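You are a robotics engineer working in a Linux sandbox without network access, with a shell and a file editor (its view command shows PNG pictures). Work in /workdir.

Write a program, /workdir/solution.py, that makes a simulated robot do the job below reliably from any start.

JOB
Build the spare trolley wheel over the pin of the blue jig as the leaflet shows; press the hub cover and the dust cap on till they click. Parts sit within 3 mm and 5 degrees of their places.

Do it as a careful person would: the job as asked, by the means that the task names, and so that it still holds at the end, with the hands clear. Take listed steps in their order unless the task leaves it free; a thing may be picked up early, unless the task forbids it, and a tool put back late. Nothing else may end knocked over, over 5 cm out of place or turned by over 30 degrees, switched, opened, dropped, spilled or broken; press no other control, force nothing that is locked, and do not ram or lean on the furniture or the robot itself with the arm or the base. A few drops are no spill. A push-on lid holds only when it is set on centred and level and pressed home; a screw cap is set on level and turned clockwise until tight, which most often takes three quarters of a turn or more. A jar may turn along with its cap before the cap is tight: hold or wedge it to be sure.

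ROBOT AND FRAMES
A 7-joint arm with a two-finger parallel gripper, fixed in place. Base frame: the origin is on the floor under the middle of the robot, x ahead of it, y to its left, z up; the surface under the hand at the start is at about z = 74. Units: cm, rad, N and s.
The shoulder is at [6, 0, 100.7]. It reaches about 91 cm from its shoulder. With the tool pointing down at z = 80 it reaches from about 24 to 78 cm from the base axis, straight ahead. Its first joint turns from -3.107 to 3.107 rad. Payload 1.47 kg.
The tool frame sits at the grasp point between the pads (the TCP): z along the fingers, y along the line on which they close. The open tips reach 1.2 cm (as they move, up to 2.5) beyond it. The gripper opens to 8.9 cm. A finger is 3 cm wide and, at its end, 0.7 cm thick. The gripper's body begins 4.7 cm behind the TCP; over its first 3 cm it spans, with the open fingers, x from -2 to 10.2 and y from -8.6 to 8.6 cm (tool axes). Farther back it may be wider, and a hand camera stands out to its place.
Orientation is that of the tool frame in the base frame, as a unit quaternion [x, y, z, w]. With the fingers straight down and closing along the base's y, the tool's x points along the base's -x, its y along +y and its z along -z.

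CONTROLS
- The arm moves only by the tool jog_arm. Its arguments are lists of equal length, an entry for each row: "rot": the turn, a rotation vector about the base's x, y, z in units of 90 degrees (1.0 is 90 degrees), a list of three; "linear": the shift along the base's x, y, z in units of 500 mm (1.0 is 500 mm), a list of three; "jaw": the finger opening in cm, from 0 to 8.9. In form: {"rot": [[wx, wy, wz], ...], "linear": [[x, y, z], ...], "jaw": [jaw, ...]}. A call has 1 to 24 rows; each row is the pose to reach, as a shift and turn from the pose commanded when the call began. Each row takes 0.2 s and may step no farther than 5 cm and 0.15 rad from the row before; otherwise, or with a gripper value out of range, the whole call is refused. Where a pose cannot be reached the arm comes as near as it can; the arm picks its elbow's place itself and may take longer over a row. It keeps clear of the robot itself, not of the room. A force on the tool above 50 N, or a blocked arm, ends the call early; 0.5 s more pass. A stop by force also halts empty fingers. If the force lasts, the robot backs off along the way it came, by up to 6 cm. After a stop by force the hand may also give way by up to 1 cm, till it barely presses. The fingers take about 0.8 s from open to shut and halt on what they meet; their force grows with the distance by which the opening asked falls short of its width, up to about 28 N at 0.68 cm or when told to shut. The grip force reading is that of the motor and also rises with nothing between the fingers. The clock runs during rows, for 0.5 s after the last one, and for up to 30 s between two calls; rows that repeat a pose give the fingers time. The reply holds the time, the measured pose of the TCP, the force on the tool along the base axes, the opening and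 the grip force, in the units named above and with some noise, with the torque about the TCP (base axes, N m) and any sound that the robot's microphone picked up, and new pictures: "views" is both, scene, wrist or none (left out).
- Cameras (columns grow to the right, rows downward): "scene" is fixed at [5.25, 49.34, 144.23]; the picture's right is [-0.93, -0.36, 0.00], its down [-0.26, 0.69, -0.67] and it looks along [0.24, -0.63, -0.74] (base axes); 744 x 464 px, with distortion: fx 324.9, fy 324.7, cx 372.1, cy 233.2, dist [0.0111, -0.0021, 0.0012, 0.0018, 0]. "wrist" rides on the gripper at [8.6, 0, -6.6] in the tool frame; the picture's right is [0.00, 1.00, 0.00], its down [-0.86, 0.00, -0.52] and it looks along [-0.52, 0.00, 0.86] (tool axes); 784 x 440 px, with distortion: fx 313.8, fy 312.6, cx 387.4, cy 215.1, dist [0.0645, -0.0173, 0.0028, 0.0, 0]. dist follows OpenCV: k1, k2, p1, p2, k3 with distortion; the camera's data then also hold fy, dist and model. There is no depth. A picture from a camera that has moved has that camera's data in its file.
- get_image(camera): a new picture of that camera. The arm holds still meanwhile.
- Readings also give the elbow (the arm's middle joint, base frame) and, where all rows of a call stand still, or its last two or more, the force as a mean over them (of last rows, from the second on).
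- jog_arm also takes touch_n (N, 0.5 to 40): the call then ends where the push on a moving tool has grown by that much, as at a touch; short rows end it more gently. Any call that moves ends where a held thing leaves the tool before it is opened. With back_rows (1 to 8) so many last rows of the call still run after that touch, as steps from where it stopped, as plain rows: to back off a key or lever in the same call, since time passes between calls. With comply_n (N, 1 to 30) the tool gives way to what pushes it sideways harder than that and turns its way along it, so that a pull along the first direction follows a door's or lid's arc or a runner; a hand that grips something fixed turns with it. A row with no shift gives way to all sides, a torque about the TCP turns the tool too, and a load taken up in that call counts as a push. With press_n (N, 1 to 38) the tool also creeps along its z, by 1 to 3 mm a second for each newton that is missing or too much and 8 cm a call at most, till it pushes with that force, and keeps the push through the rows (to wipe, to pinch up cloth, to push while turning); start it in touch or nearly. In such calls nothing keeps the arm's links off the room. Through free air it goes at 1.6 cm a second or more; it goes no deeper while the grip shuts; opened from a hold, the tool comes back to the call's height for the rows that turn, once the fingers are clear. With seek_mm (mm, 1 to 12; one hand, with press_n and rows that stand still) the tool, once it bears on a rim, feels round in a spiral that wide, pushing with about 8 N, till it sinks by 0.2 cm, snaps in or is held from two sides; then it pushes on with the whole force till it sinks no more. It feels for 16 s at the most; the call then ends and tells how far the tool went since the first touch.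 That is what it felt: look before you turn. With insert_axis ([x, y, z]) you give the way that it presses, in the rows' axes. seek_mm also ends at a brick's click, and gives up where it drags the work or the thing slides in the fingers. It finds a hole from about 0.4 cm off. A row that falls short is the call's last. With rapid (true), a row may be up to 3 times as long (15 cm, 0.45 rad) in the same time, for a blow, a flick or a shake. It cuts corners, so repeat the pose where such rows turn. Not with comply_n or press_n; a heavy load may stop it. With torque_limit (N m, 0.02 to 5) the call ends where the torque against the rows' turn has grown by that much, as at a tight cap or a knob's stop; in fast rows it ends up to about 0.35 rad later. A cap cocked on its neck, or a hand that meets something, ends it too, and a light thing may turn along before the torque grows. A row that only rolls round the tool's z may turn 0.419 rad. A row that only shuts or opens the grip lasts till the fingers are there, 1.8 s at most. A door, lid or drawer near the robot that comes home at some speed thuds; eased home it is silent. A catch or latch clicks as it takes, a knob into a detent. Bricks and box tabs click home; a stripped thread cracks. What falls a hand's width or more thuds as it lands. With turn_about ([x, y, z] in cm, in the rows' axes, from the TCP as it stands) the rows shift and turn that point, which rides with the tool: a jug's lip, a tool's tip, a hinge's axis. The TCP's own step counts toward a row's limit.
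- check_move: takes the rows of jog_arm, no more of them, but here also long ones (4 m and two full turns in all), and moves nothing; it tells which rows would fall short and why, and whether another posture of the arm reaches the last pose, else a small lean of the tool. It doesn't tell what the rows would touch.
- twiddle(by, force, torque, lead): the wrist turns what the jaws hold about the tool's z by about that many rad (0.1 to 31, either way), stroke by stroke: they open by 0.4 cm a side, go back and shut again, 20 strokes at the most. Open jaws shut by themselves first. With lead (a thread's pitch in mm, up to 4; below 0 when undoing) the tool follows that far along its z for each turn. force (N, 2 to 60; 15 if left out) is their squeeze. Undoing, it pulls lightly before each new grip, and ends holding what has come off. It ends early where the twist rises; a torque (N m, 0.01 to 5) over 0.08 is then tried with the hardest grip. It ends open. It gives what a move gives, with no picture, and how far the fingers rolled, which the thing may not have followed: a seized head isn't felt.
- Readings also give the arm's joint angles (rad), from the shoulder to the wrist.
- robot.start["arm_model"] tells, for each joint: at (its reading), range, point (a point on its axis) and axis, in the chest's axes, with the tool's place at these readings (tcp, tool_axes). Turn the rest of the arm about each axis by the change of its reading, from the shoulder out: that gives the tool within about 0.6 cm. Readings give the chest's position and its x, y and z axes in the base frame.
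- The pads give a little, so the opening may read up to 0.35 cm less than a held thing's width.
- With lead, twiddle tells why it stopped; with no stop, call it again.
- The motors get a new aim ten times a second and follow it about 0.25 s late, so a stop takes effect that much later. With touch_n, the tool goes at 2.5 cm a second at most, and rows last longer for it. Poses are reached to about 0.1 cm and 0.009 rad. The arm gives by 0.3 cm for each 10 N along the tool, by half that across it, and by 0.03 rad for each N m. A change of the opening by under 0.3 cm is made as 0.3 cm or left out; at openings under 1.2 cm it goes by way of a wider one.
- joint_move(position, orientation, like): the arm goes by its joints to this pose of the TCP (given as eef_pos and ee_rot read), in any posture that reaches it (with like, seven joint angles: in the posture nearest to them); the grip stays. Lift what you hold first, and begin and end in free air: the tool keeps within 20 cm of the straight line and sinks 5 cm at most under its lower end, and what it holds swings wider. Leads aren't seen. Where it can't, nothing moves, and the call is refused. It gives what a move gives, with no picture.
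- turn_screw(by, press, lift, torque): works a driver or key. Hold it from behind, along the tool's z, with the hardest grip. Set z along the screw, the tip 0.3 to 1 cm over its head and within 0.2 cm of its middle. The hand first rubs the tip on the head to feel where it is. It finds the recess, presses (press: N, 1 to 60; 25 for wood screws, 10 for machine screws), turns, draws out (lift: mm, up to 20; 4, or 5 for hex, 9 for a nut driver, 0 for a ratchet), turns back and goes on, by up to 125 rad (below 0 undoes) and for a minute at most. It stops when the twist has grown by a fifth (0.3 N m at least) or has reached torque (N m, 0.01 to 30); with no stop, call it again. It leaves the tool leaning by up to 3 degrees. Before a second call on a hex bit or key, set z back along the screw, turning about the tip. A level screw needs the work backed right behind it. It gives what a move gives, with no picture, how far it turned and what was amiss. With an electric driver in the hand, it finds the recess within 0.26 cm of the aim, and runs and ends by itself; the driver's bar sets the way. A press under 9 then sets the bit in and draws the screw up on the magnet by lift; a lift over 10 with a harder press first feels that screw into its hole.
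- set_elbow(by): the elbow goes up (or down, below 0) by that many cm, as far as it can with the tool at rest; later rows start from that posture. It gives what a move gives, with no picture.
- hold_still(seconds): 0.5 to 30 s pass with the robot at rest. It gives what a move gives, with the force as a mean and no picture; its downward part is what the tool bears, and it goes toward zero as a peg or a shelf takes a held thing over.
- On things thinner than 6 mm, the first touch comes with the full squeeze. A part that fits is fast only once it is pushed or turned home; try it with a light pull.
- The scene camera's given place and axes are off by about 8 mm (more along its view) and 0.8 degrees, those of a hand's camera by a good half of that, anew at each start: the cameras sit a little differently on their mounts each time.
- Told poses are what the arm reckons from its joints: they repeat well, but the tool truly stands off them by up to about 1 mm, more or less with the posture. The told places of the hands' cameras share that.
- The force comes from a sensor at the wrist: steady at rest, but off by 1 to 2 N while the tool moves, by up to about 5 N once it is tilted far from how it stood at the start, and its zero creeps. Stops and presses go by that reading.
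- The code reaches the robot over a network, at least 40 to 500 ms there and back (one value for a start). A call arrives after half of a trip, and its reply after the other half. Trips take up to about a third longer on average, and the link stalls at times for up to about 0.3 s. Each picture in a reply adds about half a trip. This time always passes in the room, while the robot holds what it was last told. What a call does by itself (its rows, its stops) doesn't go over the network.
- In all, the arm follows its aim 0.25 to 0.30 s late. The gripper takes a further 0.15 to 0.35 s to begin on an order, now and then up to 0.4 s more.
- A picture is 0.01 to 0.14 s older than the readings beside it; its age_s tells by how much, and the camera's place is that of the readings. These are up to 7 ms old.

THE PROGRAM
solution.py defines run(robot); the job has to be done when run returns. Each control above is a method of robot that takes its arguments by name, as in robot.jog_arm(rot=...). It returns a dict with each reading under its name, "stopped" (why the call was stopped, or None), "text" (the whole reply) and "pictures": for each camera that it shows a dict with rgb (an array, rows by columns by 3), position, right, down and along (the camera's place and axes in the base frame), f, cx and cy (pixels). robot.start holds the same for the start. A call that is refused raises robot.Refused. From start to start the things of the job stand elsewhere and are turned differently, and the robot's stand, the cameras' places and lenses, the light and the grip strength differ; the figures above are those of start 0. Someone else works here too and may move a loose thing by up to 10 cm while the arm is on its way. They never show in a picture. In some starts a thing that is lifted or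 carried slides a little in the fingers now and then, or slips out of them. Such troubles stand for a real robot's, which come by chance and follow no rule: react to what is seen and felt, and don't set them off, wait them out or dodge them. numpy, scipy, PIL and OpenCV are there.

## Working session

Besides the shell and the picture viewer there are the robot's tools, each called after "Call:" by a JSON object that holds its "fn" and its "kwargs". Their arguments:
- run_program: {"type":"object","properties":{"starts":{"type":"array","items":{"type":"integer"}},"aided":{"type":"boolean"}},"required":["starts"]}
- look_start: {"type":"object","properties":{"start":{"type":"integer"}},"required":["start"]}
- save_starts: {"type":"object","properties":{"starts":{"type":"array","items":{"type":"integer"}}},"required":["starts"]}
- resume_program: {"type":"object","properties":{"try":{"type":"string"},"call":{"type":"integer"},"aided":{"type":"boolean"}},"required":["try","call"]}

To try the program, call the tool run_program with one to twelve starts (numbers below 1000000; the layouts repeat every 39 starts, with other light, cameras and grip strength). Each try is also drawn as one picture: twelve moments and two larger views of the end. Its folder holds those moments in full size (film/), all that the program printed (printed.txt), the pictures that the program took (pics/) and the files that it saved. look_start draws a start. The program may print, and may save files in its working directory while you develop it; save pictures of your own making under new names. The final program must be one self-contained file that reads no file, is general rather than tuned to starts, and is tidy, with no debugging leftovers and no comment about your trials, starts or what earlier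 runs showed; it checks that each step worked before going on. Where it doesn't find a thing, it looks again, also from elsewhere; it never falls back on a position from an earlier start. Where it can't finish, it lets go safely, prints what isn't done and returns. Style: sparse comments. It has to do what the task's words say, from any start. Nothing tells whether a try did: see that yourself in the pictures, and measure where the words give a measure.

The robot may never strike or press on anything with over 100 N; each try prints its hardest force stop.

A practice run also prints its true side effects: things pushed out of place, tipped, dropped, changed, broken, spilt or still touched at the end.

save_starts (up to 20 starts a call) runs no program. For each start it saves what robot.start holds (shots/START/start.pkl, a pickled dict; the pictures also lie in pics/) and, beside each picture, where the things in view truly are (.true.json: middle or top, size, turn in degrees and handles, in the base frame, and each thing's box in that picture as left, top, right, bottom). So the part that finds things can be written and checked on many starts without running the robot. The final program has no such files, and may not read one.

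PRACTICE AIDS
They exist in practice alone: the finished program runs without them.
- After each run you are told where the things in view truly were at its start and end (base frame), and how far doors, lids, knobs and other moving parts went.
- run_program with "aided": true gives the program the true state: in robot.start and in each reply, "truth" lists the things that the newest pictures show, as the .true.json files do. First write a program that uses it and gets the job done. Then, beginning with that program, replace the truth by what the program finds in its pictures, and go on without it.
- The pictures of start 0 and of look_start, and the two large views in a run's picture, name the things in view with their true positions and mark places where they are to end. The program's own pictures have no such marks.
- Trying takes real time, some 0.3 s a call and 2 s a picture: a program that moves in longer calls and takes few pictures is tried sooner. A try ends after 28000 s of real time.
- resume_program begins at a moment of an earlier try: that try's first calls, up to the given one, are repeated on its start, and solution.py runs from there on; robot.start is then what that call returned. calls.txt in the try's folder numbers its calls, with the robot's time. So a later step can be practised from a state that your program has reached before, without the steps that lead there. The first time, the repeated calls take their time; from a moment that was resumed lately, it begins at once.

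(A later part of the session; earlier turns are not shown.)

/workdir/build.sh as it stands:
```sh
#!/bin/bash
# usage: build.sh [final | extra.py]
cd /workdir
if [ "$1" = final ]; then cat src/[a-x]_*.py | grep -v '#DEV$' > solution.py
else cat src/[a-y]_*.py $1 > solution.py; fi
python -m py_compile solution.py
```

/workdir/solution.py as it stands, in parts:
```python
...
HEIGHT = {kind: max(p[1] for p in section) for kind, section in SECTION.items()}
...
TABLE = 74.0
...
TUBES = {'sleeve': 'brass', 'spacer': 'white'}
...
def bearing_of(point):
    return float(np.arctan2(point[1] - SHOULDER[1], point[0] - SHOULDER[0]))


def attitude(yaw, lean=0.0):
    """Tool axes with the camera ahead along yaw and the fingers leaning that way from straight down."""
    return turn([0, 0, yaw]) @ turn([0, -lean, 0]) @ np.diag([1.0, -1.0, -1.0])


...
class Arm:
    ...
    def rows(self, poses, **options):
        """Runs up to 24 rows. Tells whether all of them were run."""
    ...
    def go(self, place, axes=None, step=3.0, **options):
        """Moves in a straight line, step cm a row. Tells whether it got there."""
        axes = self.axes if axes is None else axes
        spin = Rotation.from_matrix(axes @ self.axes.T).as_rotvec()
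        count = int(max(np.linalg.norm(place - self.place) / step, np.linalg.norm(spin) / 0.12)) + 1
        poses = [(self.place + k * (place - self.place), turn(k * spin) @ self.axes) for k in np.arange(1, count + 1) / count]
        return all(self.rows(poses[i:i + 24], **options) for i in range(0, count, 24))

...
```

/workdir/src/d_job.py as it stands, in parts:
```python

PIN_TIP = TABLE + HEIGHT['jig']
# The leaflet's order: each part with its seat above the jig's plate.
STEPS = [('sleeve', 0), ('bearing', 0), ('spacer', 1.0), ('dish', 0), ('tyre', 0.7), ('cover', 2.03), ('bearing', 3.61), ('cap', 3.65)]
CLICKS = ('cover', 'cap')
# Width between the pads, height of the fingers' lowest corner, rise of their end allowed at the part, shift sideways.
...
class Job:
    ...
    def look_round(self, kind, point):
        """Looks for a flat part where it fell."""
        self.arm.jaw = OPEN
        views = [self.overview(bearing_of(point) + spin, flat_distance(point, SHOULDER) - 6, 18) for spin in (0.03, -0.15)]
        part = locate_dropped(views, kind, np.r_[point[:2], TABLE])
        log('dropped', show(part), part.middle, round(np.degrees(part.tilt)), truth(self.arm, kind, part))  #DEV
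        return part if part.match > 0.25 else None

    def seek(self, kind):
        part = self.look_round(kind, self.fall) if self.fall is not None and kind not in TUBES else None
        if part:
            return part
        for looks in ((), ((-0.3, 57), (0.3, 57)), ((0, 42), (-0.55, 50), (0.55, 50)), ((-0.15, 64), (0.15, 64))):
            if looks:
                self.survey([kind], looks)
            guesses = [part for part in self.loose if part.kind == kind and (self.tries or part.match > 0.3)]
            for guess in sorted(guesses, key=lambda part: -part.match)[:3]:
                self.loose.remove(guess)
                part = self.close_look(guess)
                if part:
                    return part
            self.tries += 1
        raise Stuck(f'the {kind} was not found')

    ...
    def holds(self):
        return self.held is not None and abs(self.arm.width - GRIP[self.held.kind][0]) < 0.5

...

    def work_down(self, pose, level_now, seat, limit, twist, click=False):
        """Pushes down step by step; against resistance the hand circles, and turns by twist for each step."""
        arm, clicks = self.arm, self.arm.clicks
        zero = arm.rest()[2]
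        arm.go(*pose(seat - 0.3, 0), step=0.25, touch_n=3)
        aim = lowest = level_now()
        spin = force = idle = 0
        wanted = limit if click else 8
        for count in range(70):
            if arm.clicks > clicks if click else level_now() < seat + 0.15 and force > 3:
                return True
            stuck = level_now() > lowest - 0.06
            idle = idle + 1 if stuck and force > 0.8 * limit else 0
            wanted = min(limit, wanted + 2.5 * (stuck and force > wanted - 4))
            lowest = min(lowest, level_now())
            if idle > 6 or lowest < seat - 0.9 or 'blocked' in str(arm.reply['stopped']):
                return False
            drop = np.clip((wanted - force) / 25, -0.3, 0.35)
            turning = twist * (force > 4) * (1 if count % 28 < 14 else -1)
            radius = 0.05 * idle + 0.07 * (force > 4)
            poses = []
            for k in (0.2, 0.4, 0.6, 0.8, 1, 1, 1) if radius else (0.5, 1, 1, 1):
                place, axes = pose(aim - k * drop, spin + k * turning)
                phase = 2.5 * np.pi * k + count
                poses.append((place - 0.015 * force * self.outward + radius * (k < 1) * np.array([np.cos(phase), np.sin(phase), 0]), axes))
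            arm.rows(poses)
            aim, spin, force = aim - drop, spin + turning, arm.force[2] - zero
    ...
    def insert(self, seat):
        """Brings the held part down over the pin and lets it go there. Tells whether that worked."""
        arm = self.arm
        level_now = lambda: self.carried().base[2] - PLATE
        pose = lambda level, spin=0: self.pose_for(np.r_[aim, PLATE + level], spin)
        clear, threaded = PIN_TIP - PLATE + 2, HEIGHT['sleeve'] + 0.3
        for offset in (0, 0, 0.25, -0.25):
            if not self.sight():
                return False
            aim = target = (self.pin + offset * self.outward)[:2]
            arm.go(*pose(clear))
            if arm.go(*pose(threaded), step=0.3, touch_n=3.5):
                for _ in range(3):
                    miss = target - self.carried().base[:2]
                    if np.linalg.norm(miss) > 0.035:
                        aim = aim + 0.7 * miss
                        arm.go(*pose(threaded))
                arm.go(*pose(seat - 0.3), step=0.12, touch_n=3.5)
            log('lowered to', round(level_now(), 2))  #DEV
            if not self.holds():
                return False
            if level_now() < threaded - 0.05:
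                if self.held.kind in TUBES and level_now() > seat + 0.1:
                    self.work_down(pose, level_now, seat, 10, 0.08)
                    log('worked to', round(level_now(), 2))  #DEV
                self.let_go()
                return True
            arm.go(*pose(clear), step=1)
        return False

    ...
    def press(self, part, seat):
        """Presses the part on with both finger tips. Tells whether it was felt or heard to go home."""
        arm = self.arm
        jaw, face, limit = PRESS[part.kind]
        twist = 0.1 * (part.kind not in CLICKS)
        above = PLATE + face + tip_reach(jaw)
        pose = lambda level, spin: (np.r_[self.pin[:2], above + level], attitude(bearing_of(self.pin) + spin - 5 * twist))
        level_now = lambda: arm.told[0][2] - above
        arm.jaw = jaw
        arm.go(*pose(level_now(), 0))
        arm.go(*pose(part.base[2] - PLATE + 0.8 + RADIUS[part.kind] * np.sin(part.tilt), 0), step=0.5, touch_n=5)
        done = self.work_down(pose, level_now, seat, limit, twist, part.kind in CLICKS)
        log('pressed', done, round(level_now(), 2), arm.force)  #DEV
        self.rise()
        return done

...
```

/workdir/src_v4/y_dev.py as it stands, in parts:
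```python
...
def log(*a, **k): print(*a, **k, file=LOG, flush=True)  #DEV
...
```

```bash
cd /workdir && cat > e21.py <<'EOF'
import sys,re,glob
for d in sorted(glob.glob('runs/01[5-9]_*')+glob.glob('runs/02[0-6]_*')):
    seq=[];k='';low=None
    try: L=open(d+'/log.txt').read().split('\n')
    except: continue
    for l in L:
        if l.startswith('STEP'): k=l.split()[1]
        if l.startswith('lowered'): seq=[]; low=l.split()[-1]
        m=re.match(r' +\d+ [\d.]+ \[(.*?)\] F \[(.*?)\]',l)
        if m: seq.append((float(m[1].split()[2]),float(m[2].split()[2])))
        if l.startswith('worked') and seq:
            z0=seq[-1][0]-float(l.split()[2]); print(d[5:],k,low,' '.join(f'{z-z0:.1f}/{f:.0f}' for z,f in seq)[:170])
EOF
python e21.py
```

```text
016_start0 spacer 4.96 5.0/-0 5.0/-0 5.0/5 4.4/0 4.1/-0 3.7/-0 3.4/0 3.1/-0 2.7/-0 2.4/-0 2.0/0 1.6/0 1.3/-0 1.0/1
017_start41 spacer 4.92 5.0/0 4.9/0 4.6/-0 4.6/6 4.6/8 4.0/-1 3.9/5 3.9/7 3.4/2 3.4/7 2.9/1 2.9/8 2.9/7 2.8/9 2.7/8 2.6/6 2.0/0 1.7/0 1.7/5 1.2/2 1.2/7 0.9/5
017_start45 sleeve 4.95 5.0/1 3.5/1 3.2/2 2.8/2 2.5/2 2.1/2 1.8/2 1.5/3 1.1/2 0.8/3 0.5/2 0.0/2
017_start59 spacer 5.02 5.0/0 5.0/1 5.0/5 4.9/7 4.3/0 4.0/2 3.7/1 3.3/2 3.3/7 2.8/1 2.4/2 2.1/3 1.9/3 1.7/3 1.4/4 0.9/1
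018_start103 sleeve 3.75 3.8/-0 3.7/0 3.7/7 3.5/5 3.3/7 3.2/5 3.0/4 2.6/1 2.3/2 2.0/2 1.7/2 1.3/2 1.1/3 0.8/1 0.5/2 0.2/2 -0.1/4
018_start104 sleeve 4.4 4.4/-0 3.3/0 2.9/0 2.6/1 2.2/0 1.9/1 1.6/1 1.3/1 0.9/1 0.5/1 0.2/1 -0.0/3
018_start107 sleeve 5.12 5.1/1 3.9/0 3.5/1 3.1/1 2.8/2 2.6/4 2.3/3 2.0/2 1.6/2 1.2/2 0.9/2 0.5/1 0.2/2 -0.1/3
018_start112 sleeve 2.97 3.0/-0 2.8/0 2.5/2 2.1/1 1.8/2 1.5/2 1.2/2 0.9/2 0.6/2 0.2/2 -0.1/2
018_start79 sleeve 5.24 5.2/0 5.0/1 4.7/1 4.4/1 3.9/1 3.6/2 3.4/4 3.2/4 3.2/9 2.8/1 2.7/9 2.3/1 2.1/6 1.7/1 1.4/3 1.1/2 0.8/3 0.5/2 0.1/2 -0.1/3
018_start79 spacer 4.89 4.9/0 4.9/0 4.9/6 4.4/0 4.1/0 3.6/0 3.4/0 3.0/0 2.6/0 2.3/0 1.9/0 1.6/0 1.2/0 0.9/1
018_start81 sleeve 4.15 4.1/0 3.6/0 3.5/6 3.4/7 3.2/5 3.0/7 2.5/2 2.5/7 2.1/1 1.7/3 1.5/2 1.1/3 0.7/2 0.5/3 0.2/2 -0.2/2
018_start81 spacer 4.78 4.8/0 4.8/1 4.8/6 4.3/0 3.9/1 3.6/1 3.3/1 2.9/1 2.5/1 2.1/1 1.9/1 1.5/2 1.2/1 0.7/1
018_start94 sleeve 4.37 4.4/1 4.1/0 4.1/8 3.9/8 3.8/8 3.8/10 3.7/9 3.4/7 3.3/6 3.0/5 3.0/10 2.5/1 2.2/2 1.9/3 1.5/2 1.1/2 0.8/2 0.5/2 0.1/2
018_start96 spacer 4.92 4.9/0 4.9/0 4.9/6 4.4/-0 4.1/0 3.8/1 3.4/0 3.0/1 2.7/1 2.3/1 2.0/1 1.7/1 1.3/1 0.9/1
018_start97 spacer 4.92 4.9/-0 4.9/0 4.9/6 4.6/5 4.2/2 3.9/1 3.6/1 3.3/1 2.9/2 2.6/1 2.2/1 1.8/1 1.5/2 1.2/2 0.9/2
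020_start136 spacer 5.0 5.0/-0 5.0/0 4.6/1 4.3/-0 4.0/-0 3.6/-0 3.2/-0 2.9/-0 2.5/-0 2.2/-0 1.9/-0 1.5/-0 1.1/-0 1.0/2 1.0/7
020_start98 sleeve 3.57 3.6/-0 2.8/0 2.5/1 2.2/1 1.8/1 1.5/1 1.1/1 0.8/1 0.4/1 0.0/1 -0.0/4
021_start143 sleeve 4.33 4.4/0 4.2/0 3.8/1 3.5/1 3.3/1 3.0/1 2.7/1 2.4/1 2.0/1 1.8/1 1.5/1 1.2/1 0.9/1 0.6/1 0.3/1 0.1/1 0.0/6
021_start144 spacer 2.01 2.0/0 2.0/0 2.0/5 2.0/9 2.0/11 2.0/9 2.0/10 2.0/11 2.0/11 2.0/9
022_start146 sleeve 4.17 4.2/-1 4.1/-1 4.1/4 3.8/2 3.8/6 3.5/2 3.3/5 3.0/2 2.7/4 2.4/2 2.2/3 1.9/2 1.5/2 1.2/2 1.0/2 0.7/2 0.7/6 0.6/8 0.6/7 0.6/9 0.6/9 0.6/10 0.6/8 0.5/11
022_start146 spacer 5.02 5.1/0 3.8/-0 3.5/1 3.3/1 3.0/1 2.7/1 2.5/1 2.2/1 2.0/1 1.7/2 1.6/3 1.6/7 1.6/10 1.6/10 1.6/10 1.6/9 1.6/9 1.6/11 1.6/10
022_start147 spacer 4.91 4.9/0 2.6/-0 2.7/-0 2.9/-1 2.7/0 2.8/-0 2.9/-0 2.6/1 2.6/-0 2.8/-0 2.8/-0 2.9/-1 2.9/3 2.9/-0 2.9/-1 2.9/5 2.9/0 2.6/1 2.8/0 2.9/-1 2.9/6 2.9/0 2.5/2 2.6/1 2.8/-1 2.7/3 2
022_start148 sleeve 0.98 1.0/-1 1.1/-0 1.1/-0 2.3/0 2.1/1 1.8/1 1.5/1 1.3/1 1.3/-0 1.2/0 1.1/1 1.1/-2 1.2/-1 1.1/1 1.1/-1 1.3/-3 1.3/-1 1.1/1 1.1/-1 1.2/-0 1.3/-1 1.3/-0 1.1/0 1.1/-1 1.1/0 1.2/0 
022_start149 sleeve 0.13 0.1/1 0.1/1 0.1/5
023_start146 sleeve 4.46 4.5/-1 3.7/-0 3.4/0 3.1/1 2.9/1 2.6/1 2.3/1 2.0/1 1.8/1 1.5/1 1.2/1 0.9/1 0.7/1 0.4/1 0.1/1 -0.1/2 -0.1/6
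023_start146 spacer 4.9 5.0/-0 1.7/0 1.6/6 1.6/9 1.6/9 1.6/9 1.6/9 1.6/9 1.6/9 1.6/10
023_start151 spacer 1.44 1.4/1 1.4/1 1.4/6 1.4/10 1.4/10 1.4/12 1.4/10 1.4/10 1.4/11 1.4/11
023_start153 sleeve 1.58 1.6/0 1.6/1 1.5/5 1.5/5 1.4/7 1.4/7 1.3/9 1.3/9 1.2/9 1.2/9 0.6/-2 0.3/-0 0.1/3 0.1/10
023_start154 spacer 1.8 1.8/0 1.8/1 1.8/6 1.8/10 1.8/9 1.8/10 1.8/11 1.8/10 1.8/9 1.8/12
024_start142 sleeve 0.12 0.1/-0 -0.1/0 -0.1/7
024_start142 spacer 1.64 1.7/0 1.7/1 1.6/7 1.7/7 1.6/12 1.6/10 1.6/10 1.7/10 1.6/12 1.6/9 1.6/12
024_start148 spacer 1.66 1.7/1 1.7/1 1.7/7 1.6/11 1.7/10 1.7/10 1.7/10 1.7/10 1.7/10 1.7/13
024_start152 spacer 1.51 1.5/-0 1.5/0 1.5/6 1.5/9 1.5/8 1.5/10 1.5/10 1.5/10 1.5/10 1.5/10
024_start155 sleeve 0.12 0.1/1 0.1/1 0.1/7
024_start156 sleeve 3.48 3.5/0 3.2/0 3.1/4 2.9/4 2.8/4 2.6/4 2.6/5 2.4/4 2.3/5 2.1/5 2.0/4 1.9/6 1.8/6 1.7/6 1.7/7 1.6/10 1.6/8 1.5/11 1.5/8 1.5/10 1.5/10 1.4/8 1.4/9 1.4/9 1.2/7 1.2/9 1.1/8 1.0/
025_start165 sleeve 4.6 4.6/-0 4.5/-0 4.2/1 4.0/2 4.0/5 3.9/6 3.9/8 3.7/8 3.7/8 3.7/8 3.6/9 3.6/9 3.4/7 3.3/7 2.8/3 2.8/6 2.4/2 2.4/6 1.8/1 1.6/2 1.3/3 1.0/2 0.7/2 0.4/2 0.0/2 -0.2/2 -0.2/7
025_start166 sleeve 1.39 1.4/-0 1.1/-0 0.7/0 0.4/0 0.1/1 0.0/5
025_start166 spacer 1.1 1.1/-0 1.1/-0 1.1/4
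025_start180 sleeve 1.03 1.1/-0 0.8/-0 0.7/1 0.4/1 0.1/1 0.1/5
025_start183 sleeve 0.39 0.5/-0 0.2/-1 0.1/2 0.1/6
025_start183 spacer 4.87 4.9/-0 4.9/-0 4.9/5 4.4/-0 4.1/0 3.7/-0 3.3/-0 3.0/-0 2.7/-0 2.3/0 2.0/0 1.6/0 1.3/-0 1.0/2 1.0/6
025_start189 sleeve 1.58 1.6/0 1.4/0 1.1/1 0.8/1 0.4/1 0.2/1 -0.0/1 -0.0/7
026_start202 sleeve 4.82 4.8/-0 4.8/0 4.8/3 4.8/5 4.8/8 4.7/7 4.7/8 4.7/8 4.6/8 4.4/7 4.4/7 4.3/8 4.2/6 4.0/5 3.9/7 3.7/6 3.5/6 3.3/4 3.1/5 3.0/5 2.7/4 2.4/2 2.2/3 2.0/4 1.7/4 1.5/4 1.2/3 0.9/3 0
026_start203 sleeve 5.16 5.2/-0 4.4/0 4.1/1 4.0/3 3.9/6 3.7/5 3.5/5 3.4/7 3.2/5 2.8/3 2.8/6 2.3/1 2.2/6 1.8/1 1.5/2 1.2/2 0.9/2 0.6/2 0.2/2 -0.0/2 -0.2/6
026_start205 sleeve 4.55 4.6/0 4.2/1 3.9/1 3.6/1 3.3/1 3.0/1 2.6/1 2.3/1 2.0/1 1.8/1 1.5/1 1.2/1 0.9/1 0.6/1 0.3/1 -0.0/1 -0.2/5
026_start206 spacer 5.21 5.2/3 5.2/3 5.2/7 4.7/3 4.7/9 4.3/6 4.3/9 3.8/5 3.8/10 3.4/4 3.3/9 3.3/10 3.2/11 2.9/7 2.9/11 2.6/7 2.2/6 1.9/5 1.8/8 1.7/10 1.8/12 1.7/12 1.8/13 1.8/14 1.8/12 1.8/14 1.8
```

```bash
cd /workdir && python - <<'EOF'
import re
s=open('src/d_job.py').read()
s=s.replace("""PIN_TIP = TABLE + HEIGHT['jig']
""","""PIN_TIP = TABLE + HEIGHT['jig']
# A part whose underside is higher above the jig's plate than this still rests on the sleeve's end.
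PERCHED = HEIGHT['sleeve'] - 0.35
""")
s=s.replace('''    def work_down(self, pose, level_now, seat, limit, twist, click=False):
        """Pushes down step by step; against resistance the hand circles, and turns by twist for each step."""''','''    def work_down(self, pose, level_now, seat, limit, turn_above, click=False):
        """Pushes down step by step; against resistance the hand circles, and above that level it also turns."""''')
s=s.replace("turning = twist * (force > 4) * (1 if count % 28 < 14 else -1)","turning = (0.09 if count % 28 < 14 else -0.09) * (force > 4 and lowest > turn_above)")
s=s.replace("self.work_down(pose, level_now, seat, 10, 0.08)","self.work_down(pose, level_now, seat, 10, 0)")
s=s.replace("""        twist = 0.1 * (part.kind not in CLICKS)
""","")
s=s.replace("attitude(bearing_of(self.pin) + spin - 5 * twist))","attitude(bearing_of(self.pin) + spin))")
s=s.replace("self.work_down(pose, level_now, seat, limit, twist, part.kind in CLICKS)","self.work_down(pose, level_now, seat, limit, PERCHED, part.kind in CLICKS)")
s=s.replace("""                arm.go(*pose(seat - 0.3), step=0.12, touch_n=3.5)
            log('lowered""","""                # A bearing is so close a fit that it binds at some angles.
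                for spin in np.arange(7 if self.held.kind == 'bearing' else 1) * 0.12:
                    if spin:
                        log('NOTE turn', round(level_now(), 2))  #DEV
                        arm.rows([pose(threaded, spin - 0.12)] * 2 + [pose(threaded, spin)] * 2)
                    arm.go(*pose(seat - 0.3, spin), step=0.12, touch_n=3.5)
                    if level_now() < PERCHED or not self.holds():
                        break
            log('lowered""")
# look where it fell once only
s=s.replace("""        part = self.look_round(kind, self.fall) if self.fall is not None and kind not in TUBES else None
        if part:
            return part
""","""        fall, self.fall = self.fall, None
        part = self.look_round(kind, fall) if fall is not None and kind not in TUBES else None
        if part:
            return part
""")
open('src/d_job.py','w').write(s)
EOF
./build.sh && grep -n "twist" solution.py
```

```text
525:    def twisted(self):
664:        if self.arm.twisted or not self.arm.swung:
809:        if self.arm.twisted:
```

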